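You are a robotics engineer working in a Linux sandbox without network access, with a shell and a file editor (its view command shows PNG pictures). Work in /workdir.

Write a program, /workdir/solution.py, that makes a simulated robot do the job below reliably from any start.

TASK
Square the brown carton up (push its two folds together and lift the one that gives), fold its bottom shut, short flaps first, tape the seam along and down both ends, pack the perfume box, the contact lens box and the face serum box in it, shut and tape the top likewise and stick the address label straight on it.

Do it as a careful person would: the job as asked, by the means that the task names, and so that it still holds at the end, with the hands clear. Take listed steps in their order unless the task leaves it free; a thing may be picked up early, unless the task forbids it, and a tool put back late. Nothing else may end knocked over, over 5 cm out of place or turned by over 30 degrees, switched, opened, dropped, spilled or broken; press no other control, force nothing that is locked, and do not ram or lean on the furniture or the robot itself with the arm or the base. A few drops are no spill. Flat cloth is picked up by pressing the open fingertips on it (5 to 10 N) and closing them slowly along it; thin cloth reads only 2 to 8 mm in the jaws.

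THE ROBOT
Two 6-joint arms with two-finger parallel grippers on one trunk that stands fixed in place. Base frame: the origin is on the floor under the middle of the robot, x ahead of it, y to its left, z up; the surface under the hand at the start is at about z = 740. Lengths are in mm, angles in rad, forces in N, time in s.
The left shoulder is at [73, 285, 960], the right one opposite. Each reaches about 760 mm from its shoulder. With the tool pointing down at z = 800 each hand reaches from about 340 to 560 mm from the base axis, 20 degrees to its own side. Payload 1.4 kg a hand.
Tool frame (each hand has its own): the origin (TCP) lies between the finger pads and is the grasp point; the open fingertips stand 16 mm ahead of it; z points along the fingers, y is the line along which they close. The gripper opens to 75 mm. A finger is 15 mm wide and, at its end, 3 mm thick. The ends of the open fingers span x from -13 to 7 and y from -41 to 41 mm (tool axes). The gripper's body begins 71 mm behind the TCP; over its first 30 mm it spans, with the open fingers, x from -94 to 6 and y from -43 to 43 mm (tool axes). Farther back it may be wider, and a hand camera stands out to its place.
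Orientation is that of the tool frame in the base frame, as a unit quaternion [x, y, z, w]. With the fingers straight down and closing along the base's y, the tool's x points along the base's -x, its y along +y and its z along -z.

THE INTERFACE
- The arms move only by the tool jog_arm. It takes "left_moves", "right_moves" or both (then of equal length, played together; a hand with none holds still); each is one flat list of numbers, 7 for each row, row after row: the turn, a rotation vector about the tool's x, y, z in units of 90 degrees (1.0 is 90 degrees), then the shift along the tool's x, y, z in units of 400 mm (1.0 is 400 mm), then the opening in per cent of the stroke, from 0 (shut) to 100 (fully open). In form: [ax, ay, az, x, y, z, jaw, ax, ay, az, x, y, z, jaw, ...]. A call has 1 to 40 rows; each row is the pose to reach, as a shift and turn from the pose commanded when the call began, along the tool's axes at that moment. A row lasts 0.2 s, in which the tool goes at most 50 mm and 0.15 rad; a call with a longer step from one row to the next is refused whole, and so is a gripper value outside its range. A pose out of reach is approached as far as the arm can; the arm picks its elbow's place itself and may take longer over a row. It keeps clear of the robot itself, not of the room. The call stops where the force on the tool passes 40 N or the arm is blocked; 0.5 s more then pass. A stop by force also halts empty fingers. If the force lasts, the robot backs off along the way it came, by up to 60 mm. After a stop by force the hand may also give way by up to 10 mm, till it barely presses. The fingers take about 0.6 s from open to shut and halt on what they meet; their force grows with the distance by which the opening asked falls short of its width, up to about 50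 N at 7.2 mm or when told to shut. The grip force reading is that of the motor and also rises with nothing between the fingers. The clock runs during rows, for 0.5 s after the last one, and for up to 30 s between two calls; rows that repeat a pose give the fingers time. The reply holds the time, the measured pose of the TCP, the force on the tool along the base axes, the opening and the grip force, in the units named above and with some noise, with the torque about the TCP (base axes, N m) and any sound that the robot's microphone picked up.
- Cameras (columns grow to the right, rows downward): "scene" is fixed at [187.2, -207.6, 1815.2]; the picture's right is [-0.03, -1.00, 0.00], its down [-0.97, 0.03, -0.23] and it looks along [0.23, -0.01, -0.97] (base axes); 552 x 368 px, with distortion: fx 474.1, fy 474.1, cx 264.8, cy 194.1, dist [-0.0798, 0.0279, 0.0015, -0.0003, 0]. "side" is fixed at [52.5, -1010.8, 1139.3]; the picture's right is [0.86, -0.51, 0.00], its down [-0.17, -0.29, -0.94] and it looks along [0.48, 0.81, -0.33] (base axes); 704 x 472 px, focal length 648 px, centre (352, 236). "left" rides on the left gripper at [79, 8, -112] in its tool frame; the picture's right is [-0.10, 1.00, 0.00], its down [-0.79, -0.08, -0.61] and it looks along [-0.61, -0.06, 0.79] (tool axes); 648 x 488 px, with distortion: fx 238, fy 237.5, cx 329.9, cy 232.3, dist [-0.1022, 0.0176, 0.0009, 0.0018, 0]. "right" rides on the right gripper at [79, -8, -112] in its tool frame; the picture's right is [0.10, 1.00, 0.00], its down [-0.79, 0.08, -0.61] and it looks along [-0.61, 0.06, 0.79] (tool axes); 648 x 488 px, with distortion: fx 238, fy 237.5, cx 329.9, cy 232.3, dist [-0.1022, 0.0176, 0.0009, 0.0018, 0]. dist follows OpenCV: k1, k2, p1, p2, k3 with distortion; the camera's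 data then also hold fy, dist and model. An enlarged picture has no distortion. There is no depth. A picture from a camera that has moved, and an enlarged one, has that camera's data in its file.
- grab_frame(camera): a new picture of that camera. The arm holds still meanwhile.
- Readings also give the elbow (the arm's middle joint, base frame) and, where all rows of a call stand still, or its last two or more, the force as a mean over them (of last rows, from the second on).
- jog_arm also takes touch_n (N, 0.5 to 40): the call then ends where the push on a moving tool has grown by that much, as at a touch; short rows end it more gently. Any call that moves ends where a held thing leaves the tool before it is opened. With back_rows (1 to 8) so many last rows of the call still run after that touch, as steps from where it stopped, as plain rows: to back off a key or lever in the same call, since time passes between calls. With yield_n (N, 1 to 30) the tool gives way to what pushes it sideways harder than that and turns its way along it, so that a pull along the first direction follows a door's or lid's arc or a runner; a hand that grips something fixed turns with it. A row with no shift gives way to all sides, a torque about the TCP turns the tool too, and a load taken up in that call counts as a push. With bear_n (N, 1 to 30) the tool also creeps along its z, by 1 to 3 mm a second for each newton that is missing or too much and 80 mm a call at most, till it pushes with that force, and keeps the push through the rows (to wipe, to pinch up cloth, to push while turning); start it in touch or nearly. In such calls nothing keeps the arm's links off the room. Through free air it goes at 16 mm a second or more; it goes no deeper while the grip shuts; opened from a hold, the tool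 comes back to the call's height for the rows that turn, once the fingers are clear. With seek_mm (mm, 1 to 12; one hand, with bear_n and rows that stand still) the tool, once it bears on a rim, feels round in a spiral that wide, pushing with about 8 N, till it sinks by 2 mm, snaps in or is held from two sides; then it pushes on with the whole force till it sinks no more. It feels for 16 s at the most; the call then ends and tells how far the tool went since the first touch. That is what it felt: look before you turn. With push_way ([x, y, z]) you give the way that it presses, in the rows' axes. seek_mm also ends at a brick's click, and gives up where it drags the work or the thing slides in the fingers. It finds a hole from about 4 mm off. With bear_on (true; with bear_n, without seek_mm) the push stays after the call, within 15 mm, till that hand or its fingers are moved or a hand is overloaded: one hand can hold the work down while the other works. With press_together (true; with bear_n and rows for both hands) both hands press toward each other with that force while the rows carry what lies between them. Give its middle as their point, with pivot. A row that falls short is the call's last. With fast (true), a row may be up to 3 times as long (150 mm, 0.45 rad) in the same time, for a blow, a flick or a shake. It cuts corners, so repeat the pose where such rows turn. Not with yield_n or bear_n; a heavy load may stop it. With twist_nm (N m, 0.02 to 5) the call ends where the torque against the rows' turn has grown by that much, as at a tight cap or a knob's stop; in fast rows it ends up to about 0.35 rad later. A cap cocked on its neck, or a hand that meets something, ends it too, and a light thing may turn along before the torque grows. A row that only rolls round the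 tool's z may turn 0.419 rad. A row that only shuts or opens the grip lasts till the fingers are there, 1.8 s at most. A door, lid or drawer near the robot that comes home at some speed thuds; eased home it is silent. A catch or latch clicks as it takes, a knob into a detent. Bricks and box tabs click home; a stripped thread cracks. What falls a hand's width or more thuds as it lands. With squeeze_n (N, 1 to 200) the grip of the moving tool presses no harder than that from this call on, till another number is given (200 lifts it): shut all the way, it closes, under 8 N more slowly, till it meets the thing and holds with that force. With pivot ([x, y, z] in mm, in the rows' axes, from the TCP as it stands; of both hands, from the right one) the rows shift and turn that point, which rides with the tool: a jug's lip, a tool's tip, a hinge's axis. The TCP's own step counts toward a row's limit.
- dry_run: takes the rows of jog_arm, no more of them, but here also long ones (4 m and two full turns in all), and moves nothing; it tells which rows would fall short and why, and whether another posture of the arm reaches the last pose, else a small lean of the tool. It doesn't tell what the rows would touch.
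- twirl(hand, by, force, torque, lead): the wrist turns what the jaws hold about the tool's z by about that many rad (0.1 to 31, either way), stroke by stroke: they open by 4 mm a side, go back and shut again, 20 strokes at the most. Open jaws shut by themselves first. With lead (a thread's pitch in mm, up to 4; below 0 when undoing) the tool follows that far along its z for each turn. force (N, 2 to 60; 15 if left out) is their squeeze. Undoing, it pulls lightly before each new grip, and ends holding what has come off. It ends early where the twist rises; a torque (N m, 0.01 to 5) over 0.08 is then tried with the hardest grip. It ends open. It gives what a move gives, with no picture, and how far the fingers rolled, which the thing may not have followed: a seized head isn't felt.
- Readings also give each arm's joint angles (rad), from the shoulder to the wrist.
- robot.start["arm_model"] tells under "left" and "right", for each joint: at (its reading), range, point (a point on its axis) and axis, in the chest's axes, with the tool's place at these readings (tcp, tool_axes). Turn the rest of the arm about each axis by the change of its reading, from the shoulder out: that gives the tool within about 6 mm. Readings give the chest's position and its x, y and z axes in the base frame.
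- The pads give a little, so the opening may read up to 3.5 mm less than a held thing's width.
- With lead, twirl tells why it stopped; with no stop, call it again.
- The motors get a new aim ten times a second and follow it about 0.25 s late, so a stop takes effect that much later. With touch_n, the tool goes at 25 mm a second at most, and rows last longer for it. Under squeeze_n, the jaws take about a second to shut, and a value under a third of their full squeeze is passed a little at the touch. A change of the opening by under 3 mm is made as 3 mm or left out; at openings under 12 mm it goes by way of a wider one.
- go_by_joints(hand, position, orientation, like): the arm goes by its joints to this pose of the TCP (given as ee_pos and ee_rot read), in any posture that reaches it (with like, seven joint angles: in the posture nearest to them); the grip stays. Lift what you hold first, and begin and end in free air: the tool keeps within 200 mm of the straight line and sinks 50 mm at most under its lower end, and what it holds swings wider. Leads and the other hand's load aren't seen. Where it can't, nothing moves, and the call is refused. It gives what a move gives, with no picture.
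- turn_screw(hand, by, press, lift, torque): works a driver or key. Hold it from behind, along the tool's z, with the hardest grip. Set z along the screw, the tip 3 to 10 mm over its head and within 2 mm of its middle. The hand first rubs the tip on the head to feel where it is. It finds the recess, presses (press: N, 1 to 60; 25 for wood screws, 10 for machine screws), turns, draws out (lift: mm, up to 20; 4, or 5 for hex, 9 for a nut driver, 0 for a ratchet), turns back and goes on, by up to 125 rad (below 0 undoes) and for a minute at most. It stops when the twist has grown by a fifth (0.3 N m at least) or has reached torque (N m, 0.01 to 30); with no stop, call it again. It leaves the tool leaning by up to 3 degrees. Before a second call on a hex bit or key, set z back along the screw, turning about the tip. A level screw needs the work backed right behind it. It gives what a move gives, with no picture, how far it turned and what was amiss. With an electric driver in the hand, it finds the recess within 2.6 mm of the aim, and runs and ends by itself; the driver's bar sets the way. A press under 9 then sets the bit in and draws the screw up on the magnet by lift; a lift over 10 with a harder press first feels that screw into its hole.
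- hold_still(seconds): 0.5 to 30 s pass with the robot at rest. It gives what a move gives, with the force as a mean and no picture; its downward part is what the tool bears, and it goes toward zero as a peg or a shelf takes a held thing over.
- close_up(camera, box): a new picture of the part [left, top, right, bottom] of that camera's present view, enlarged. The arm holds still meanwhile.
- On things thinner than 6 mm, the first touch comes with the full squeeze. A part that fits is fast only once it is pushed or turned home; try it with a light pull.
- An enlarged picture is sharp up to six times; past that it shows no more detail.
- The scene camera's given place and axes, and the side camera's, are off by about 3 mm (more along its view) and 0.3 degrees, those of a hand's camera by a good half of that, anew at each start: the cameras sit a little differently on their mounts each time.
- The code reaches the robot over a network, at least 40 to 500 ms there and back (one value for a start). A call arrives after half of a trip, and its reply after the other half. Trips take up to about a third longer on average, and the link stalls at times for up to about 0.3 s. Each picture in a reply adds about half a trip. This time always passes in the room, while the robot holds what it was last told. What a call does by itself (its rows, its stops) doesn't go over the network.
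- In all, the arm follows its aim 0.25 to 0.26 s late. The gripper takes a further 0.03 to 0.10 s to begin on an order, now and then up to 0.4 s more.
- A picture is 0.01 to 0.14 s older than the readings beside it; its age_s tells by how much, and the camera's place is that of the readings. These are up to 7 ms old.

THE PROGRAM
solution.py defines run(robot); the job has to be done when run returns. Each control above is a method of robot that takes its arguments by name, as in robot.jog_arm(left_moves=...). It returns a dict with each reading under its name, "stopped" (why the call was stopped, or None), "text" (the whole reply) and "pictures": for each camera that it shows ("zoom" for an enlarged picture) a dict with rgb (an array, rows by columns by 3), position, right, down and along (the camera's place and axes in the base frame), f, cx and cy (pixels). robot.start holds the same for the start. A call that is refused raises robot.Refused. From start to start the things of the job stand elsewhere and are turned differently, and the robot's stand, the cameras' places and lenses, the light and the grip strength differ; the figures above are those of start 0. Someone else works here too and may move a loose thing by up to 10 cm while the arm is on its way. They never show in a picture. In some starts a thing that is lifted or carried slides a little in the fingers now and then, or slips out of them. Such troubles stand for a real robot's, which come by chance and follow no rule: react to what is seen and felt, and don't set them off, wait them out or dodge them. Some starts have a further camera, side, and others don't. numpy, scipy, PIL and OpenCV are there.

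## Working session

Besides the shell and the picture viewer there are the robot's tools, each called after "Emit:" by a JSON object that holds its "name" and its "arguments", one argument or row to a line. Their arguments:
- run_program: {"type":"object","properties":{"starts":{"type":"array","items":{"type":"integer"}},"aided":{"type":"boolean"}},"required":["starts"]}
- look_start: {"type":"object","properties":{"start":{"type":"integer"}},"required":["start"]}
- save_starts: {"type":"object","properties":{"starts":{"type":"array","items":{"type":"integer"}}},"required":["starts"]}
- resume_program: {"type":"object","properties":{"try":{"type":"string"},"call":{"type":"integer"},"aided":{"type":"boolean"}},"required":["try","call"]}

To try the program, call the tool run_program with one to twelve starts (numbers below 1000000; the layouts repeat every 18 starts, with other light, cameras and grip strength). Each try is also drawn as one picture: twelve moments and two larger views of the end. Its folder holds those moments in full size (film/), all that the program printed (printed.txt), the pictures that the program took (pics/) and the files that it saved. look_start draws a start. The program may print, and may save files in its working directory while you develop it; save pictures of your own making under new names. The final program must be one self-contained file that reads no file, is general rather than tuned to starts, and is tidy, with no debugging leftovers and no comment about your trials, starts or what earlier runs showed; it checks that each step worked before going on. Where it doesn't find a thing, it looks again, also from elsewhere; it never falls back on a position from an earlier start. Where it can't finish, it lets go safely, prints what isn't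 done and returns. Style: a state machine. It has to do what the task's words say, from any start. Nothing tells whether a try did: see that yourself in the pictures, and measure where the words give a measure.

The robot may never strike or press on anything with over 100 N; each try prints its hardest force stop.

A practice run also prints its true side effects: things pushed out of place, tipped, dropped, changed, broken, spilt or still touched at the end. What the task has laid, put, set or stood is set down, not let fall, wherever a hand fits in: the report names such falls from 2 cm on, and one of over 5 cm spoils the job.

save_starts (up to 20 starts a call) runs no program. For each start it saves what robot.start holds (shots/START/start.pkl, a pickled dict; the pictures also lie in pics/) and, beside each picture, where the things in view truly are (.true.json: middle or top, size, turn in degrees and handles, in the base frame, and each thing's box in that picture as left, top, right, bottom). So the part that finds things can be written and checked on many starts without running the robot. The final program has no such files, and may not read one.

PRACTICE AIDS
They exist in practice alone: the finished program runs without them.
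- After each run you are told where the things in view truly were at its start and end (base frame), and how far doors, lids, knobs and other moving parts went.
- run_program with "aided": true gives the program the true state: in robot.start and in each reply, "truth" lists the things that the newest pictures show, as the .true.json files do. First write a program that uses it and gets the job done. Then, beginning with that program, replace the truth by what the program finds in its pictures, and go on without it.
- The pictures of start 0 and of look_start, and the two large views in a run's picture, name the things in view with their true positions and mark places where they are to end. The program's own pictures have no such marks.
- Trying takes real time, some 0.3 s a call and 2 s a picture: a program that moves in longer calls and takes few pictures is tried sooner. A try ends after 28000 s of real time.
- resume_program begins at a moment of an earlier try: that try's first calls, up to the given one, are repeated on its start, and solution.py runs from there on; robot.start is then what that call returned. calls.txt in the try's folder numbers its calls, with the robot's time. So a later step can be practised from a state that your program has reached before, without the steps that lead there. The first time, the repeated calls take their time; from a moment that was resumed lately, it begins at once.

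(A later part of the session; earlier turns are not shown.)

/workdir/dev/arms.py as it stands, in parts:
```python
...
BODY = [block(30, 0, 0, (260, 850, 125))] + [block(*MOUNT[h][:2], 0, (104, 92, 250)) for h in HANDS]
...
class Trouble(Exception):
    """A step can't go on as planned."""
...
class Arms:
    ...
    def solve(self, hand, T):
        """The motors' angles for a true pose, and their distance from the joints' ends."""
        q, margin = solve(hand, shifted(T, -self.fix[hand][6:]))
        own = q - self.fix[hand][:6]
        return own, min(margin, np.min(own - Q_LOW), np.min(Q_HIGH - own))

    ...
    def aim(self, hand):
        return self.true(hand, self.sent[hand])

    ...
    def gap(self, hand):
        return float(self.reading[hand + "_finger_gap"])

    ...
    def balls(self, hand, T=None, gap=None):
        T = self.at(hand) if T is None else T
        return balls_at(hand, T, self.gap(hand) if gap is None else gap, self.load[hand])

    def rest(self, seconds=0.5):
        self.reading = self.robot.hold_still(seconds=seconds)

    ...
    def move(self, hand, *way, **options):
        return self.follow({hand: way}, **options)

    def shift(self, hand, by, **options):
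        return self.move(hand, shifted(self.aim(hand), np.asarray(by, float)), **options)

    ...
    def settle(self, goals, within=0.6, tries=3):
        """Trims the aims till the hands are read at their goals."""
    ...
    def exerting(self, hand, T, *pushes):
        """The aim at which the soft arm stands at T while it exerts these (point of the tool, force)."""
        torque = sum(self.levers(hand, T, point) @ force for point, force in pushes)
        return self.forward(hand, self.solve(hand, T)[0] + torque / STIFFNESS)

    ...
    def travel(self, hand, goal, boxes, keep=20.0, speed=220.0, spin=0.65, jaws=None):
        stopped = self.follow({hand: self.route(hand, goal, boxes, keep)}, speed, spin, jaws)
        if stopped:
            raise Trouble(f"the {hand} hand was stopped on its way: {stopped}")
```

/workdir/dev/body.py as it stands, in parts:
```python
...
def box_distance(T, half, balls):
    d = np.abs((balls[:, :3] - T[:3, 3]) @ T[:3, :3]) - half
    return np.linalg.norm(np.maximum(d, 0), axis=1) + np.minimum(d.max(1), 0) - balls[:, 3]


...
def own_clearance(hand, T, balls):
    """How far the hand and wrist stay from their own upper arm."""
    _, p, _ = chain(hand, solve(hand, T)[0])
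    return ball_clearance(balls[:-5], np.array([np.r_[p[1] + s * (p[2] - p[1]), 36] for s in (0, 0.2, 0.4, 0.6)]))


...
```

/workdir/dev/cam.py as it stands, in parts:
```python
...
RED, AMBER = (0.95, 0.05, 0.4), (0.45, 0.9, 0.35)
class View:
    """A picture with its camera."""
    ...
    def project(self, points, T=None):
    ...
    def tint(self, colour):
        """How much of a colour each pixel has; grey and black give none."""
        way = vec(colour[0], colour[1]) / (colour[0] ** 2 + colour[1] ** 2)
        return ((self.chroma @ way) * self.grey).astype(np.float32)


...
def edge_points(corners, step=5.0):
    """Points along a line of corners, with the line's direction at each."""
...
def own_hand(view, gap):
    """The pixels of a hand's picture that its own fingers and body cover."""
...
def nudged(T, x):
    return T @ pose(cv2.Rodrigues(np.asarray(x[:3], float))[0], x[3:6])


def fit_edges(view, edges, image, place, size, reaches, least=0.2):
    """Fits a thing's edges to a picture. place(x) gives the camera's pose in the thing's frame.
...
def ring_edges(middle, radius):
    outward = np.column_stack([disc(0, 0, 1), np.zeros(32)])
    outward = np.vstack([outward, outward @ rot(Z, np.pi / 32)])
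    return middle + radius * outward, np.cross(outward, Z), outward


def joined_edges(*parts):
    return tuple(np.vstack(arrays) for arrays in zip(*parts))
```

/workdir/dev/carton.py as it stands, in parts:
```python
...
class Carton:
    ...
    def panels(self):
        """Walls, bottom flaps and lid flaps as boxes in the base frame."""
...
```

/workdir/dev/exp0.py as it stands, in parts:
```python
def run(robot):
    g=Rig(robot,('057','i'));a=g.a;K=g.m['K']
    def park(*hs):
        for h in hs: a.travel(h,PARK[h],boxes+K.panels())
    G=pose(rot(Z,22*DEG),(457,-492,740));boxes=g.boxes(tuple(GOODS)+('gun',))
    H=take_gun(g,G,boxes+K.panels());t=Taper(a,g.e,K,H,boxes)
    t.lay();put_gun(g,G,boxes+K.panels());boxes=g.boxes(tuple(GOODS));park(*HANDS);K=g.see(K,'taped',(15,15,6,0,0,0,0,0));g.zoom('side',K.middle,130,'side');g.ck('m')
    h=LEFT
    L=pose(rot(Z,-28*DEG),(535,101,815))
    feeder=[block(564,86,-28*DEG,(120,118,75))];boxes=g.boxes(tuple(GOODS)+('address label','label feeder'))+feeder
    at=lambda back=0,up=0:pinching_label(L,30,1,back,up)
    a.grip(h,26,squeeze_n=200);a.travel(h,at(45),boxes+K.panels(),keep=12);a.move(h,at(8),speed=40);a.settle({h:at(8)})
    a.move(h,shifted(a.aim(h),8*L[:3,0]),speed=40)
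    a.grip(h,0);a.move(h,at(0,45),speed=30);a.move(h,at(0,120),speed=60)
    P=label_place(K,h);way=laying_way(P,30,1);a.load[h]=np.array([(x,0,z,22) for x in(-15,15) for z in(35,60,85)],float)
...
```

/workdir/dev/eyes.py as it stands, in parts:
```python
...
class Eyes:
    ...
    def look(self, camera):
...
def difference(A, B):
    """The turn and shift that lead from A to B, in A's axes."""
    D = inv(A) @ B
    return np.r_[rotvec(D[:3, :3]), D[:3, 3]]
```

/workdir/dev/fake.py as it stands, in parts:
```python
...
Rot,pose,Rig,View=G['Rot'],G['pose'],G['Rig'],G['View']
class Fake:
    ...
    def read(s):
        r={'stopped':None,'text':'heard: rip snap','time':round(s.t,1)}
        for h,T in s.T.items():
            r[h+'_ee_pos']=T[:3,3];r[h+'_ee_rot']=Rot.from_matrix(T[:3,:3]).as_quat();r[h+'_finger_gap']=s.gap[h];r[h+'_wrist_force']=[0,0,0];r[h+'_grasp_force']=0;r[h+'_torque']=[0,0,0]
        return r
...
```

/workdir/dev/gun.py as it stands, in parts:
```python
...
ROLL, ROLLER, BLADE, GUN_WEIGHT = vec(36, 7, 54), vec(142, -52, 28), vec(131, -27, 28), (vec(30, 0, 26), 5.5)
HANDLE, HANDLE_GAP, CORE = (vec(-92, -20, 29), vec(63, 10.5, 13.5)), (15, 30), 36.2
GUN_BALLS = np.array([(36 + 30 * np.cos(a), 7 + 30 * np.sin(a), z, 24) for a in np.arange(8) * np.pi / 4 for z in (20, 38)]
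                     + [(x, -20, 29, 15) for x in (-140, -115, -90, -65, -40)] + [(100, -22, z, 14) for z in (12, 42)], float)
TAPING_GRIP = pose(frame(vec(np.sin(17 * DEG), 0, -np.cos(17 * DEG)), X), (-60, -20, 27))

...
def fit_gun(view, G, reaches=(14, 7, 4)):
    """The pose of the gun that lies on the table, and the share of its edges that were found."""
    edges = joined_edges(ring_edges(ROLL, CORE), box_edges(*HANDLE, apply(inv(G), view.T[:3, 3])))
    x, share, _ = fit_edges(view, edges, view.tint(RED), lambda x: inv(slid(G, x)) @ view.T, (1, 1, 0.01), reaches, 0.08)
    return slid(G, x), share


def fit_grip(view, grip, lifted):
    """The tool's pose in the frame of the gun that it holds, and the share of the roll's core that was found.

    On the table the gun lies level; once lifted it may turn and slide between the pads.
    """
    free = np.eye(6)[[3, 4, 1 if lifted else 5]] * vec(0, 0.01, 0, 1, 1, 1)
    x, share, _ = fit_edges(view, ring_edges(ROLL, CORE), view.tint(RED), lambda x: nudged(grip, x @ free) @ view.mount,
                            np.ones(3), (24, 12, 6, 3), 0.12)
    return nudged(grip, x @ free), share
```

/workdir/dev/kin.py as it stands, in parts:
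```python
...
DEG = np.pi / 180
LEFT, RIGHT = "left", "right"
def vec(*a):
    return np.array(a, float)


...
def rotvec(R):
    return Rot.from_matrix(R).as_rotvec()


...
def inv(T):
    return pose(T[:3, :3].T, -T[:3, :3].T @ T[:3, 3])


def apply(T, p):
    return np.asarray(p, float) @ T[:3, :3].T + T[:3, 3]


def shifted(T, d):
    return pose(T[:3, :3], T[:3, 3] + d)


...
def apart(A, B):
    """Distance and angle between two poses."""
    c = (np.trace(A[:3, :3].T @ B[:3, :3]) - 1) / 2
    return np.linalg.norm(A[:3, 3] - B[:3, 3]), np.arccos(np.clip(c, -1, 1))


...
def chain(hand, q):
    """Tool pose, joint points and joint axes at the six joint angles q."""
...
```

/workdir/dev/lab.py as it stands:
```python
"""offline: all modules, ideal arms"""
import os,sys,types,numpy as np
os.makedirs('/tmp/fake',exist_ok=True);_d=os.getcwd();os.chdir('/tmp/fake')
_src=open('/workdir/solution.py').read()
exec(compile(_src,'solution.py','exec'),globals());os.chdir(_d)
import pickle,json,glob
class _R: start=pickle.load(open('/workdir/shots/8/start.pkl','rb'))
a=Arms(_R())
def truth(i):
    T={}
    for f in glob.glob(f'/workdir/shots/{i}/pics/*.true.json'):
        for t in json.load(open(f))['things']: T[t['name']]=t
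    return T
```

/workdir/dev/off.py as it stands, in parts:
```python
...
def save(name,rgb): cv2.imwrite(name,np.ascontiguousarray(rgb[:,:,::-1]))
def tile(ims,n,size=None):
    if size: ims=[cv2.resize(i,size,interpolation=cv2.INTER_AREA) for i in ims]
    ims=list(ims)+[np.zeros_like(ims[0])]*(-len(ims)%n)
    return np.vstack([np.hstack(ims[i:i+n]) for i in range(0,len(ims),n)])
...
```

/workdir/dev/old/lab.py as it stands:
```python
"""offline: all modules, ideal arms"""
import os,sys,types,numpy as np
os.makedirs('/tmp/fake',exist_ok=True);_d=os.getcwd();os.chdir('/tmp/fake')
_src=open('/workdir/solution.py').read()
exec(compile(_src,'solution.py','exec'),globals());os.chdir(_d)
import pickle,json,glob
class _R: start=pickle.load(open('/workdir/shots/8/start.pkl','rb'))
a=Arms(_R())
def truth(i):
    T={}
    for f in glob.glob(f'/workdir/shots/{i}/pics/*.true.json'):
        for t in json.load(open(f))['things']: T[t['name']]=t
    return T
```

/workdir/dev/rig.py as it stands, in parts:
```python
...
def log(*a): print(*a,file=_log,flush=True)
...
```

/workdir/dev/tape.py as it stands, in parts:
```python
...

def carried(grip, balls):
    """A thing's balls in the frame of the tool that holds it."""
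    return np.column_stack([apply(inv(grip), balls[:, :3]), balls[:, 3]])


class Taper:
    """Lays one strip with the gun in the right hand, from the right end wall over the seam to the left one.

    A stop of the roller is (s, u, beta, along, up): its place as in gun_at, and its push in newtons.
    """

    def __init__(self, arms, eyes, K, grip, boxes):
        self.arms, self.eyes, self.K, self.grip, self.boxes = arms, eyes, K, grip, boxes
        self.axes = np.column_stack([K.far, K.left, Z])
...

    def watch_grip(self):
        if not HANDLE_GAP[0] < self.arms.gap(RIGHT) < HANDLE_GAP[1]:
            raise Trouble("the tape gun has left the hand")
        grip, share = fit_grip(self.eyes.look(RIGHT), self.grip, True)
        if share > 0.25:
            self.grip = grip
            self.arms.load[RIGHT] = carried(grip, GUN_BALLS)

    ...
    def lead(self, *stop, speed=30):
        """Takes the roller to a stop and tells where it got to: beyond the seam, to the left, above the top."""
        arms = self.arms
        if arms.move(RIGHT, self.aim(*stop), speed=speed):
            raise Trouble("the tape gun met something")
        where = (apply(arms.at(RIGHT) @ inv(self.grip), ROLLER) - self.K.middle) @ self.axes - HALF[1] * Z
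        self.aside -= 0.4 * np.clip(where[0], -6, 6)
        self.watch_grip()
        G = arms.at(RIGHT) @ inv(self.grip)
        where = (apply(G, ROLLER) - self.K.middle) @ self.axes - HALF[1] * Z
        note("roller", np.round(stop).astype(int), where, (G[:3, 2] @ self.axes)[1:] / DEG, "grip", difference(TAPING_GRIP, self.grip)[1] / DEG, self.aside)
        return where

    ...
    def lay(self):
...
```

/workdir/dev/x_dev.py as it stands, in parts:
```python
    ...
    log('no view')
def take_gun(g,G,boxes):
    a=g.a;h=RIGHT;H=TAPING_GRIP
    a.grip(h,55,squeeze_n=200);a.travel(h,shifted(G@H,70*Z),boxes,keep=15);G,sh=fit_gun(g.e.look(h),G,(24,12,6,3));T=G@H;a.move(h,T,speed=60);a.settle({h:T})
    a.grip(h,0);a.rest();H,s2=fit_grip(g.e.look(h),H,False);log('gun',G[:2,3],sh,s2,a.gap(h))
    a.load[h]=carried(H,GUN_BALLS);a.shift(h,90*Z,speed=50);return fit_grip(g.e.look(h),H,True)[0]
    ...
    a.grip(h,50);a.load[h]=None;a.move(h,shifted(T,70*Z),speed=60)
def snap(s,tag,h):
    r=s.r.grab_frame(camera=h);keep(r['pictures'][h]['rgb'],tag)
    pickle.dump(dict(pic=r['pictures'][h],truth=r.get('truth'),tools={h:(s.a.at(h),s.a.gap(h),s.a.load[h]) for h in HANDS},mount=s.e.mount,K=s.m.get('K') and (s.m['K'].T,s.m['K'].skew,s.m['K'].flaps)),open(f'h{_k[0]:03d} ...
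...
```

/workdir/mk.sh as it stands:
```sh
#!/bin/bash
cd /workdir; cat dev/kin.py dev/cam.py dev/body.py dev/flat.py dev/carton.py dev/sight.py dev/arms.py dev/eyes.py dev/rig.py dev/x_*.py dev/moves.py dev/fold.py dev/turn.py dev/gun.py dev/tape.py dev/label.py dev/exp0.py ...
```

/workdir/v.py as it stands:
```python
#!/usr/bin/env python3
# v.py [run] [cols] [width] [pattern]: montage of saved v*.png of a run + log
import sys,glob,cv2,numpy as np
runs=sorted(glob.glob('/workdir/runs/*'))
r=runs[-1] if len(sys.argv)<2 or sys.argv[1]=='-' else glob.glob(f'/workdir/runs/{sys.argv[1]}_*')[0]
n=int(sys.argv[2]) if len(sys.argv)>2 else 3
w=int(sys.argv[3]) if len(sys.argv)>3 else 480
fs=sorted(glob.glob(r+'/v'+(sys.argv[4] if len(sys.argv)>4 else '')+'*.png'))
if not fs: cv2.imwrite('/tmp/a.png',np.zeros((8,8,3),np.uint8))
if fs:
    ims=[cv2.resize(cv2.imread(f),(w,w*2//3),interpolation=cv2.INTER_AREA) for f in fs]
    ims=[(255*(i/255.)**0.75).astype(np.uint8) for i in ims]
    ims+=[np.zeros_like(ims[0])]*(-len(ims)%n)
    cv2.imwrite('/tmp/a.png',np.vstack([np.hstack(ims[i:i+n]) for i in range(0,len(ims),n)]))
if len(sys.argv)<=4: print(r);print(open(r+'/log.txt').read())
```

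View /tmp/b.png

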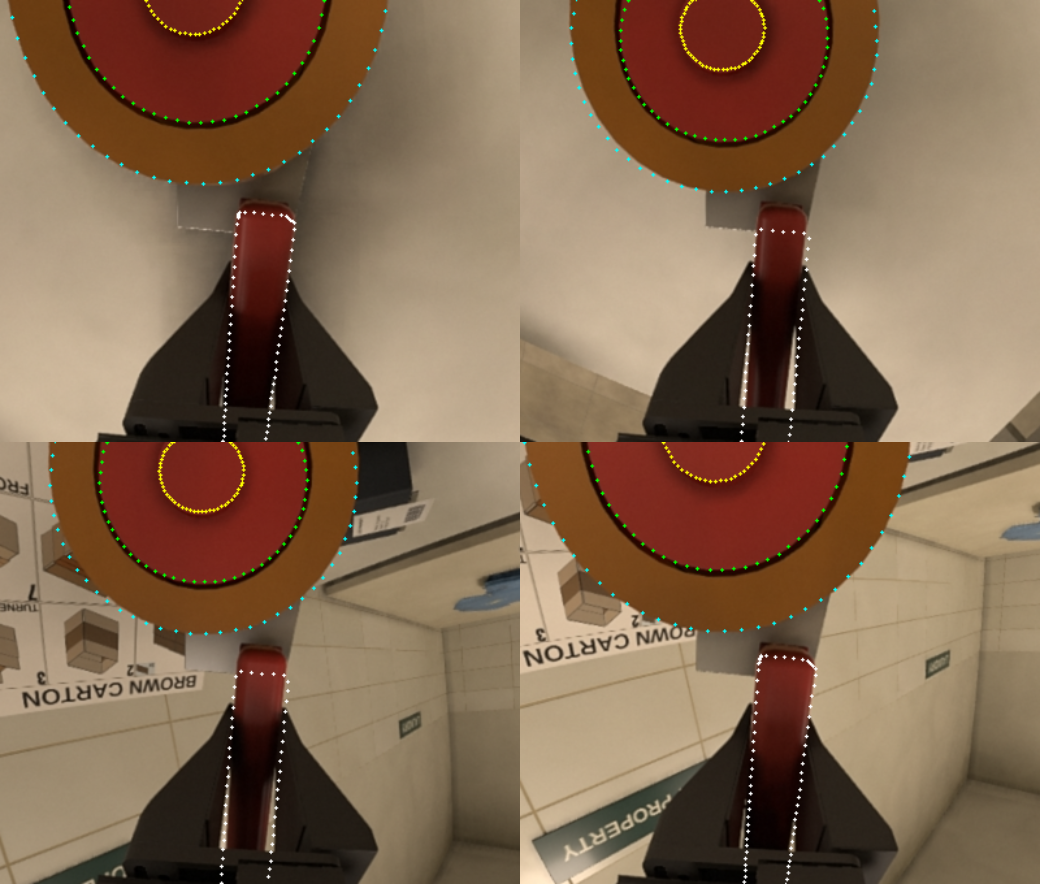

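```bash
cd /workdir && cat > /tmp/g.py <<'E'
exec(open('dev/lab.py').read())
from PIL import Image
def load(f):
    d=json.load(open(f[:-4]+'.json'));d['rgb']=np.array(Image.open(f).convert('RGB'));return d
ck=pickle.load(open('runs/057_start8/i.ck','rb'));M=ck['e']['mount']['right']
def line(a,b,out,step):
    p,w=edge_points([a,b],step);return p,w,np.tile(out,(len(p),1))
def fit(v,grip,xe,ro,dofs):
    E=joined_edges(ring_edges(ROLL,CORE),ring_edges(ROLL,ro),line((xe,-26,42),(xe,-14,42),X,0.8),line((-48,-30.5,38),(-32,-30.5,38),-Y,2),line((-48,-9.5,38),(-32,-9.5,38),Y,2))
    free=np.eye(6)[dofs]*vec(.01,.01,.01,1,1,1)
    x,s,N=fit_edges(v,E,v.tint(RED),lambda x:nudged(grip,x@free)@v.mount,np.ones(len(dofs)),(24,12,6,3,3),0.1)
    return nudged(grip,x@free),s
fs=['runs/068_start8/pics/834_right.png']+sorted(glob.glob('runs/068_start8/pics/*right.png'))[2::6]+sorted(glob.glob('runs/064_start8/pics/*right.png'))[1::6]
V=[]
for f in fs:
    v=View(load(f));v.mount=M;v.hidden=own_hand(v,22);V.append(v)
for xe,ro in((-27,54),(-25.5,54),(-25.5,54.6)):
  print(xe,ro)
  for f,v in zip(fs,V):
    H,_=fit_grip(v,TAPING_GRIP,True);H,s=fit(v,H,xe,ro,[1,3,4,5]);H,s=fit(v,H,xe,ro,[1,3,4,5])
    print(' ',f[5:8],round(difference(TAPING_GRIP,H)[1]/DEG,1),H[:3,3],round(s,2),end=';')
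  print()
ims=[]
for v in(V[0],V[1]):
    H,_=fit_grip(v,TAPING_GRIP,True);H,s=fit(v,H,-25.5,54.6,[1,3,4,5]);H,s=fit(v,H,-25.5,54.6,[1,3,4,5]);im=cv2.resize(v.rgb,None,fx=4,fy=4,interpolation=cv2.INTER_CUBIC)
    for p in v.project(np.vstack([ring_edges(ROLL,54.6)[0],line((-25.5,-26,42),(-25.5,-14,42),X,2)[0],line((-48,-30.5,38),(-32,-30.5,38),-Y,2)[0],line((-48,-9.5,38),(-32,-9.5,38),Y,2)[0]]),H@M): cv2.circle(im,(int(p[0]*4+2),int(p[1]*4+2)),2,(0,255,0),-1)
    ims.append(im[480:880,1100:1550])
Image.fromarray(np.hstack(ims)).save('/tmp/b.png')
E
python3 /tmp/g.py
```

```text
-27 54
  068 1.5 [-59.2 -20.2  23.5] 0.37;  068 2.0 [-56.8 -20.9  44.2] 0.52;  068 1.9 [-56.8 -21.3  44.4] 0.48;  068 2.1 [-56.7 -20.8  43.7] 0.48;  068 2.0 [-56.7 -20.9  44. ] 0.51;  064 1.2 [-58.4 -19.9  24.7] 0.38;  064 2.2 [-57.8 -22.1  23.9] 0.35;  064 -3.1 [-57.5 -20.3  23.3] 0.39;  064 -3.4 [-57.3 -21.1  23.5] 0.36;  064 -2.9 [-57.4 -20.2  22.9] 0.37;
-25.5 54
  068 1.5 [-59.2 -20.2  23.5] 0.37;  068 2.0 [-56.8 -20.9  44.2] 0.52;  068 2.0 [-56.8 -21.2  44.2] 0.48;  068 2.2 [-56.7 -20.8  43.6] 0.48;  068 2.0 [-56.7 -20.9  43.9] 0.5;  064 1.2 [-58.4 -19.9  24.7] 0.38;  064 2.0 [-57.8 -22.1  24.1] 0.35;  064 -3.1 [-57.5 -20.3  23.3] 0.39;  064 -3.4 [-57.3 -21.1  23.5] 0.36;  064 -2.9 [-57.4 -20.2  22.9] 0.37;
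-25.5 54.6
  068 0.4 [-60.  -20.3  26. ] 0.38;  068 0.2 [-57.4 -21.2  48.2] 0.49;  068 0.2 [-57.3 -21.4  48.1] 0.46;  068 0.5 [-57.3 -21.   47.2] 0.47;  068 0.4 [-57.3 -21.1  47.3] 0.51;  064 0.4 [-59.2 -20.1  26.9] 0.4;  064 0.4 [-58.9 -22.3  27.5] 0.35;  064 -5.0 [-58.6 -20.6  27.1] 0.38;  064 -6.1 [-58.7 -21.3  28.1] 0.36;  064 -4.5 [-58.3 -20.3  26.1] 0.38;
```

View /tmp/b.png

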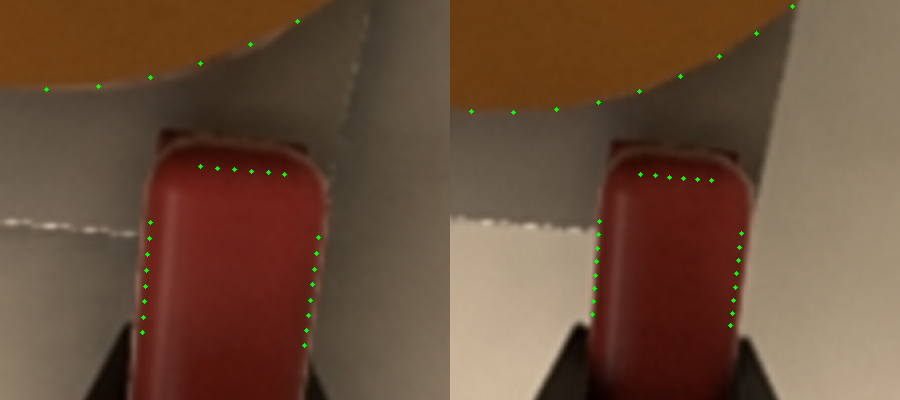

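```bash
cd /workdir && cat > /tmp/g.py <<'E'
exec(open('dev/lab.py').read())
ck=pickle.load(open('runs/057_start8/i.ck','rb'));K=ck['m']['K'];a.fix=ck['a']['fix']
H=nudged(TAPING_GRIP,vec(0,12.4*DEG,0,7.4,1,0))
for HH in(H,TAPING_GRIP):
  t=Taper(a,None,K,HH,[]);t.aside=-5.5 if HH is H else 0
  for st in((127,13,50,.5,0),(127,-3,60,.15,-.5),(121,-46,60,-6,-1.5)):
    T=t.aim(*st);b=a.balls(RIGHT,T,22)
    d=[box_distance(*B,b) for B in BODY];print(st,[(round(x.min()),int(x.argmin())-len(b)) for x in d],round(own_clearance(RIGHT,T,b)),a.solve(RIGHT,T)[0]/DEG,chain(RIGHT,a.solve(RIGHT,T)[0])[1][3:5].round().tolist())
print(BODY)
E
python3 /tmp/g.py | sed 's/np.float64//g; s/array//g' | head -7; grep TEXT runs/068_start8/log.txt | tail -1; grep -n -i "dry_run" -r dev/*.py dev/gone dev/old | cut -c1-160 | head
```

```text
(127, 13, 50, 0.5, 0) [(115, -9), (156, -19), (163, -9)] 154 [ 93.4   4.1 119.3  13.4 158.6 -11.1] [[44.0, -24.0, 1139.0], [41.0, 26.0, 1085.0]]
(127, -3, 60, 0.15, -0.5) [(78, -9), (117, -48), (174, -3)] 161 [ 97.2  15.9 118.8   7.8 166.1 -14.3] [[21.0, 6.0, 1084.0], [16.0, 51.0, 1026.0]]
(121, -46, 60, -6, -1.5) [(44, -9), (128, -48), (162, -9)] 152 [ 96.3  20.8 125.   -1.  168.6 -18.2] [[27.0, -1.0, 1038.0], [22.0, 42.0, 978.0]]
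(127, 13, 50, 0.5, 0) [(100, -9), (165, -19), (145, -2)] 140 [ 93.4  -1.  134.6 -22.8 152.7 -33.9] [[46.0, -66.0, 1099.0], [42.0, 3.0, 1072.0]]
(127, -3, 60, 0.15, -0.5) [(65, -9), (123, -48), (143, -2)] 139 [ 97.2  12.7 135.  -37.3 158.7 -43.9] [[27.0, -43.0, 1043.0], [19.0, 26.0, 1017.0]]
(121, -46, 60, -6, -1.5) [(29, -9), (133, -48), (133, -2)] 127 [ 96.3  20.5 139.5 -46.8 161.6 -47.1] [[32.0, -49.0, 997.0], [25.0, 19.0, 968.0]]
[(([[  1. ,   0. ,   0. ,  30. ],
   TEXT[808] right hand out of reach, approached as far as the arm can: row 5 (row 5: the arm would meet the robot's body; short by 3.0 mm and 0.017 rad)
```

```bash
cd /workdir && python3 - <<'E'
def sub(f,a,b,n=1):
    s=open(f).read();assert a in s,(f,a);open(f,'w').write(s.replace(a,b) if n==0 else s.replace(a,b,n))
s=open('dev/gun.py').read();i=s.index('def fit_grip')
s=s[:i]+'''def fit_grip(view, grip, lifted):
    """The tool's pose in the frame of the gun that it holds, and the share of the roll's edges that were found.

    On the table the gun lies level; once lifted it may turn and slide between the pads.
    """
    free = (np.eye(6) * vec(0, 0.01, 0, 1, 1, 1))[[1, 3, 4, 5] if lifted else [3, 4, 5]]
    core = ring_edges(ROLL, CORE)
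    for edges, reaches in ((core, (30, 16, 8)), (joined_edges(core, ring_edges(ROLL, ROLL_RIM)), (8, 4, 3))):
        x, share, _ = fit_edges(view, edges, view.tint(RED), lambda x: nudged(grip, x @ free) @ view.mount,
                                np.ones(len(free)), reaches, 0.1)
        grip = nudged(grip, x @ free)
    return grip, share


def carried(grip, balls):
    """A thing's balls in the frame of the tool that holds it."""
    return np.column_stack([apply(inv(grip), balls[:, :3]), balls[:, 3]])


def gun_box(G):
    return G @ pose(np.eye(3), (0, 0, 29)), vec(155, 64, 29)


def holding_gun(arms, G, grip):
    """The aim at which the right hand holds the gun at G."""
    return arms.exerting(RIGHT, G @ grip, (apply(inv(grip), GUN_WEIGHT[0]), GUN_WEIGHT[1] * Z))


def check_grip(arms, eyes, grip):
    """How the gun sits in the hand now."""
    if not HANDLE_GAP[0] < arms.gap(RIGHT) < HANDLE_GAP[1]:
        arms.load[RIGHT] = None
        raise Trouble("the tape gun has left the hand")
    seen, share = fit_grip(eyes.look(RIGHT), grip, True)
    grip = seen if share > 0.2 else grip
    arms.load[RIGHT] = carried(grip, GUN_BALLS)
    return grip


def take_gun(arms, eyes, G, grip, boxes):
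    """Lifts the gun by its handle. Returns where it lay and how it sits in the hand."""
    arms.grip(RIGHT, 55, squeeze_n=200)
    arms.travel(RIGHT, shifted(G @ grip, 70 * Z), boxes + [gun_box(G)], keep=15)
    G, share = fit_gun(eyes.look(RIGHT), G, (24, 12, 6, 3))
    if share < 0.35:
        raise Trouble("the tape gun isn't where it was")
    arms.move(RIGHT, G @ grip, speed=60)
    arms.settle({RIGHT: G @ grip})
    arms.grip(RIGHT, 0)
    arms.rest()
    grip = fit_grip(eyes.look(RIGHT), grip, False)[0]
    arms.move(RIGHT, *[holding_gun(arms, shifted(G, up * Z), grip) for up in (0, 25)], speed=40)
    return G, check_grip(arms, eyes, grip)


def put_gun(arms, eyes, G, grip, boxes):
    """Lays the gun on its side at G."""
    arms.travel(RIGHT, holding_gun(arms, shifted(G, 45 * Z), grip), boxes, keep=15)
    grip = check_grip(arms, eyes, grip)
    arms.move(RIGHT, holding_gun(arms, shifted(G, 3 * Z), grip), speed=50)
    arms.move(RIGHT, G @ grip, speed=20)
    arms.grip(RIGHT, 50)
    arms.load[RIGHT] = None
    arms.shift(RIGHT, 70 * Z, speed=60)
'''
s=s.replace('HANDLE, HANDLE_GAP, CORE = (vec(-92, -20, 29), vec(63, 10.5, 13.5)), (15, 30), 36.2','HANDLE, HANDLE_GAP, CORE, ROLL_RIM = (vec(-92, -20, 29), vec(63, 10.5, 13.5)), (15, 30), 36.2, 54.6')
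s=s.replace('(-60, -20, 27))','(-52, -20, 23))')
open('dev/gun.py','w').write(s)
s=open('dev/tape.py').read()
i=s.index('def carried');j=s.index('class Taper');s=s[:i]+s[j:]
i=s.index('    def watch_grip');j=s.index('    def aim');s=s[:i]+s[j:]
s=s.replace('        self.watch_grip()\n        G =','        self.grip = check_grip(arms, self.eyes, self.grip)\n        G =').replace('        self.watch_grip()\n','        self.grip = check_grip(arms, self.eyes, self.grip)\n')
s=s.replace('difference(TAPING_GRIP, self.grip)[1] / DEG,','difference(TAPING_GRIP, self.grip)[1] / DEG, self.grip[[0, 2], 3],')
open('dev/tape.py','w').write(s)
s=open('dev/x_dev.py').read();i=s.index('def take_gun');j=s.index('def snap');open('dev/x_dev.py','w').write(s[:i]+s[j:])
sub('dev/exp0.py',"""    H=take_gun(g,G,boxes+K.panels());t=Taper(a,g.e,K,H,boxes)
    t.lay();put_gun(g,G,boxes+K.panels());""","""    def dry(q):
        D=inv(a.sent[RIGHT])@chain(RIGHT,np.array(q)*DEG)[0]
        t=g.r.dry_run(right_moves=[float(v) for v in(*rotvec(D[:3,:3])/(np.pi/2),*D[:3,3]/400,50)])['text'];return 'B' if 'body' in t else '.' if 'short' not in t else t[:90]
    for q0 in(20,80,90,97,105):
        log(q0,[''.join(dry((q0,q1,q2,q3,q4,q5)) for q4 in(150,158,162,166,170)) for q1,q2,q3,q5 in((16,119,8,-14),(13,135,-37,-44),(20,140,-47,-47))])
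    for k in range(3):
        G,H=take_gun(a,g.e,G,TAPING_GRIP,boxes+K.panels());a.move(RIGHT,holding_gun(a,shifted(G,90*Z),H),speed=60);H=check_grip(a,g.e,H);log('grip',difference(TAPING_GRIP,H)/vec(DEG,DEG,DEG,1,1,1))
        if apart(H,TAPING_GRIP)[0]<9: break
        put_gun(a,g.e,G,H,boxes+K.panels())
    t=Taper(a,g.e,K,H,boxes)
    t.lay();put_gun(a,g.e,G,t.grip,boxes+K.panels());""")
E
cat dev/fake.py
```

```text
#!/usr/bin/env python3
"""Runs solution.py against an ideal kinematic robot (no physics); pictures are blank."""
import sys,os,numpy as np,time
os.makedirs('/tmp/fake',exist_ok=True);os.chdir('/tmp/fake')
G={'__name__':'sol_'};exec(compile(open('/workdir/solution.py').read(),'solution.py','exec'),G)
G['STIFFNESS']*=1e3
Rot,pose,Rig,View=G['Rot'],G['pose'],G['Rig'],G['View']
class Fake:
    class Refused(Exception): pass
    start={}
    def bind(s,a): s.T={h:a.sent[h].copy() for h in('left','right')};s.gap={h:a.jaw[h]*.75 for h in s.T};s.t=0;s.trace=[]
    def read(s):
        r={'stopped':None,'text':'heard: rip snap','time':round(s.t,1)}
        for h,T in s.T.items():
            r[h+'_ee_pos']=T[:3,3];r[h+'_ee_rot']=Rot.from_matrix(T[:3,:3]).as_quat();r[h+'_finger_gap']=s.gap[h];r[h+'_wrist_force']=[0,0,0];r[h+'_grasp_force']=0;r[h+'_torque']=[0,0,0]
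        return r
    def jog_arm(s,**k):
        for h in s.T:
            if h+'_moves' in k:
                rows=np.reshape(k[h+'_moves'],(-1,7));T0=s.T[h];last=T0;assert len(rows)<=40
                for r in rows:
                    T=T0@pose(Rot.from_rotvec(r[:3]*np.pi/2).as_matrix(),r[3:6]*400);d,an=G['apart'](T,last);last=T
                    assert d<=50 and an<=.15,(d,an)
                s.T[h]=T;s.gap[h]=max(rows[-1,6]*.75,2 if k.get('squeeze_n',200)<200 else 0)
        s.t+=.2*len(rows)+.7
        return s.read()
    def hold_still(s,seconds): s.t+=seconds;return s.read()
F=Fake();init=Rig.__init__
def _init(s,robot,resume=None): init(s,robot,resume);F.bind(s.a);s.fake=True
Rig.__init__=_init
Rig.zoom=lambda *a,**k:None;Rig.pic=lambda *a,**k:None;Rig.angles=lambda *a,**k:{};Rig.ck=lambda *a:None;Rig.show=lambda *a,**k:None
Rig.carton=lambda s,*a,expect=None,**k:(s.m.__setitem__('K',expect) if expect is not None else None) or s.m['K'].copy()
Rig.sample=lambda s,*a,**k:s.m['K']
Rig.see=lambda s,K,*a,**k:K
Rig.snap=lambda *a:None
G['Eyes'].look=lambda *a:None;G['fit_gun']=lambda v,g,*a:(g,1);G['fit_grip']=lambda v,g,*a:(g,1)
t=time.time()
try: G['run'](F)
finally: print(''.join(l for l in open('log.txt') if 'TEXT' not in l and not l.startswith('  .'))[-3000:]);print('cpu',round(time.time()-t,1),'sim',round(F.t))
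```

```bash
cd /workdir && sed -i 's/(-52, -20, 23))/(-52, -20, 24))/' dev/gun.py && sed -i "s/^G\['STIFFNESS'\]\*=1e3/G['STIFFNESS']*=1e3;G['HANDLE_GAP']=(-1,80)/; s/^    def hold_still/    def dry_run(s,**k): return {'text':''}\n    def hold_still/; s/Rig.angles=lambda \*a,\*\*k:{};/Rig.angles=lambda *a,**k:{};Rig.things=lambda s:s.m['things'];/" dev/fake.py && ./mk.sh && python3 dev/fake.py 2>&1 | tail -3 | cut -c1-200
```

```text
target [ 355.  -162.6  844.4] 43.800000057295776 {'name': 'address label', 'centre': [535.0, 101.0, 815.0], 'size': [60.0, 100.0, 0.0], 'yaw': -118.0, 'tilt': 0, 'foot_top_z': [814.0, 816.0]}

cpu 0.9 sim 171
```

Emit:
{"name": "resume_program", "arguments": {
  "try": "057_start8",
  "call": 743
}}

```text
start 8: the program crashed; ended at 1285 s after 206 calls; force stops 0; side effects: none; picture: runs/069_start8/film.png
truly, at the start (base frame, mm): brown carton middle [340.0, -108.0, 742.0], turned -79.0 degrees; perfume box middle [357.0, 194.0, 758.0], turned 119.0 degrees; brown carton inside top [296.0, -117.0, 818.0], turned -79.0 degrees; contact lens box middle [272.0, 184.0, 753.0], turned 95.0 degrees; face serum box middle [526.0, 264.0, 757.0], turned -100.0 degrees; address label middle [535.0, 101.0, 815.0], turned -118.0 degrees; brown carton left wall middle [334.0, -79.0, 748.0], turned to 2.0 degrees (shut 90.0, open 0.0); brown carton left bottom flap middle [251.0, -96.0, 748.0], turned to 0.0 degrees (shut 90.0, open 0.0); brown carton front bottom flap middle [253.0, -126.0, 742.0], turned to 0.0 degrees (shut 90.0, open 0.0); brown carton left top flap middle [417.0, -62.0, 748.0], turned to 0.0 degrees (shut 90.0, open 0.0); brown carton back wall middle [370.0, -255.0, 751.0], turned to 178.0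 degrees (shut 90.0, open 0.0); brown carton front top flap middle [427.0, -91.0, 742.0], turned to 0.0 degrees (shut 90.0, open 0.0); brown carton back bottom flap middle [283.0, -273.0, 751.0], turned to 0.0 degrees (shut 90.0, open 0.0); brown carton right wall middle [376.0, -285.0, 744.0], turned to 2.0 degrees (shut 90.0, open 0.0); brown carton right bottom flap middle [293.0, -302.0, 744.0], turned to -0.0 degrees (shut 90.0, open 0.0); brown carton back top flap middle [457.0, -238.0, 751.0], turned to 0.0 degrees (shut 90.0, open 0.0)
truly, at the end (base frame, mm): brown carton middle [432.0, -83.0, 792.0], turned -46.0 degrees; address label middle [355.0, -158.0, 845.0], turned -136.0 degrees; red tape gun middle [457.0, -491.0, 769.0], turned 23.0 degrees
truly, parts that move: brown carton left wall turns from 90 (shut) to 0 (open) degrees: 2 at the start, 2 to 88.8 on the way, 88.8 at the end; brown carton left bottom flap turns from 90 (shut) to 0 (open) degrees: 0 at the start, 0 to 0 on the way, 0 at the end; brown carton front bottom flap turns from 90 (shut) to 0 (open) degrees: 0 at the start, 0 to 90 on the way, 90 at the end; brown carton left top flap turns from 90 (shut) to 0 (open) degrees: 0 at the start, 0 to 90 on the way, 90 at the end; brown carton back wall turns from 90 (shut) to 0 (open) degrees: 178 at the start, 91.2 to 178 on the way, 91.2 at the end; brown carton front top flap turns from 90 (shut) to 0 (open) degrees: 0 at the start, 0 to 90.3 on the way, 90.2 at the end; brown carton back bottom flap turns from 90 (shut) to 0 (open) degrees: 0 at the start, 0 to 90 on the way, 90 at the end; brown carton right wall turns from 90 (shut) to 0 (open) degrees: 2 at the start, 2 to 88.8 on the way, 88.8 at the end
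CK m 913
Traceback (most recent call last):
  File "solution.py", line 1756, in run
    park(o);g.zoom('side',P[:3,3],70,'end');K=g.see(K,'end',(15,15,6,0,0,0,0,0));pickle.dump(g.zoom('scene',K.middle+50*Z,140,'end'),open('end.pkl','wb'));log('target',P[:3,3],K.yaw,g.things()['address label']);g.ck('q')
                                                                                                                                                                                      ~~~~~~~~~~^^^^^^^^^^^^^^^^^
KeyError: 'address label'
```

```bash
cd /workdir && ./v.py - 4 400 | sed 's/np.float64//g; s/array//g; s/  */ /g' | grep -v -E "TEXT.*(row|reach)" | cut -c1-150
```

```text
/workdir/runs/069_start8
20 ['.....', '.....', '.....']
80 ['BBBBB', 'BBBBB', 'BBBBB']
90 ['BBBBB', 'BBBBB', 'BBBBB']
97 ['BBBBB', 'BBBBB', 'BBBBB']
105 ['BBBBB', 'BBBBB', 'right hand would fall short: row 1 (row 1: joint 4 at its end (1 is at the shoulder); shorBBBB']
grip [ 0. -0.4 0. 1. 0.7 -1. ]
 . flat [-1.1 -3.2 -1.8] [ 0.1 7.2 -10.8]
 . roller [-143 -46 -30] [ -0.8 -141.1 -44.2] [-0.4 0.1] grip -0.4 [-51.3 25.3] 0.2
 . roller [-131 -46 -30] [ 0.1 -130.2 -45.2] [-0.2 -0.4] grip -0.1 [-51.1 24.9] 0.4
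 TEXT[848] heard: rip
 . roller [-121 -46 -30 6 0] [ 1.7 -122.1 -45.9] [-1.1 -0.7] grip -0.3 [-51.2 25.2] -0.4
 TEXT[850] heard: rip
 . roller [-121 -26 -26 6 1] [ 1.7 -121.6 -25.1] [-1. -0.8] grip -0.3 [-51.1 25.1] -1.0
 TEXT[852] heard: rip
 . roller [-121 -8 -22 5 2] [ 2.7 -121.8 -5.5] [-0.9 -0.9] grip -0.4 [-51.1 25.2] -2.2
 . roller [-121 20 -15 0 0] [ -1.3 -118.6 22.8] [-0.4 -0.1] grip -0.6 [-51.2 25.4] -1.8
 . roller [-100 18 -12 0 0] [ -1.3 -94.2 19.3] [-0.7 -0.1] grip -0.6 [-51.2 25.5] -1.3
 TEXT[858] heard: rip
 . roller [-95 12 -10 1 -7] [ -1.9 -87.9 13.7] [-0.4 -0.1] grip -0.5 [-51.2 25.4] -0.5
 TEXT[860] heard: rip
 . roller [-72 12 -7 1 -7] [ 0.2 -70.3 13.6] [-0.4 -0. ] grip -1.0 [-51.4 25.9] -1.0
 TEXT[862] heard: rip
 . roller [-48 12 -5 1 -7] [ 3.1 -48.6 14.6] [-0.4 -1.1] grip -0.5 [-51.2 25.3] -1.8
 TEXT[864] heard: rip
 . roller [-24 12 -2 1 -7] [ 2. -25.7 14.7] [-0.2 -0.7] grip -0.4 [-51.2 25.2] -2.5
 TEXT[866] heard: rip
 . roller [ 0 12 0 1 -7] [-0.4 -1.2 15.3] [-0.4 -0.3] grip -0.6 [-51.3 25.4] -2.6
 . pin [ 0.3 -1.3 6.1] [ 1.1 2.4 -1.8] [ -0.2 0.8 -13.5]
 TEXT[873] heard: rip
 . roller [24 12 5 1 -7] [ 3.4 24.4 15.8] [-0.1 -1.3] grip -0.2 [-51.1 24.9] -3.6
 TEXT[875] heard: rip
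 . roller [48 12 12 1 -7] [ 1.1 49.7 16.3] [-0.3 -0.8] grip -0.4 [-51.2 25.2] -4.2
 TEXT[877] heard: rip
 . roller [72 12 21 1 -7] [ 0.9 71.7 16.8] [-0.2 -1.2] grip -0.0 [-51. 24.7] -4.2
 TEXT[879] heard: rip
 . roller [94 12 30 1 -7] [-2.7 91.2 16.1] [-0.2 -0.1] grip -0.4 [-51.2 25.2] -3.4
 TEXT[881] heard: rip
 . roller [102 13 36 1 0] [ -1.6 102.7 17.6] [-0.3 -0.4] grip -0.2 [-51.1 25. ] -2.6
 . roller [127 13 50 0 0] [ -1.1 132.1 10.8] [-0.5 0. ] grip -0.0 [-51. 24.7] -2.0
 . roller [127 -3 60 0 0] [ -1. 131.3 -6.2] [-0.3 0.2] grip -0.3 [-51.2 25.1] -1.8
 TEXT[887] heard: rip
 . roller [121 -10 60 -6 -2] [ -6.8 120.6 -11. ] [ 1.4 -0.3] grip -0.6 [-51.4 25.3] 0.6
 TEXT[889] heard: rip
 . roller [121 -28 60 -6 -2] [ -3.2 120.7 -29.8] [ 1. -0.4] grip -0.5 [-51.3 25.2] 1.9
 TEXT[891] heard: rip, snap, rip
 . roller [121 -46 60 -6 -2] [ -1.9 121.4 -49.1] [ 1. -0.4] grip -0.4 [-51.3 25. ] 2.8
 . roller [121 -46 48 -4 -2] [ 2.2 120.6 -46.6] [ 0.7 -0.2] grip -0.4 [-51.3 25.1] 1.9
 TEXT[895] heard: snap
 . roller [121 -46 40 -4 -2] [ 1.4 120.6 -45.7] [ 0.5 -0.5] grip 0.0 [-51.1 24.5] 1.7
 . roller [164 -46 30] [ 1.4 163.3 -44.1] [0.6 0. ] grip -0.2 [-51.2 24.7] 0.9
 . roller [164 60 20] [ 1.7 163. 62.1] [ 0.2 -0.3] grip -0.2 [-51.1 24.8] 0.3
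taped t=1220.0 380.4 -136.9 792 yaw 43.8 skew 90 [90 90 90 90] 0.84 TRUE 
CK m 913
 . press 40 [0.4 1. 2. ] [-1.1 1.1 -8.4]
 . press 10 [ 0.9 -1.7 1.8] [ -1.3 3. -10.1]
 . press -18 [ 0.5 -0.4 2.3] [ -1.6 3.1 -10. ]
 . press -42 [ 1.1 -1. 2.2] [ -2.1 4.6 -11.4]
end t=1284.1 380.2 -137.3 792 yaw 44.1 skew 90 [90 90 90 90] 0.85 TRUE 
```

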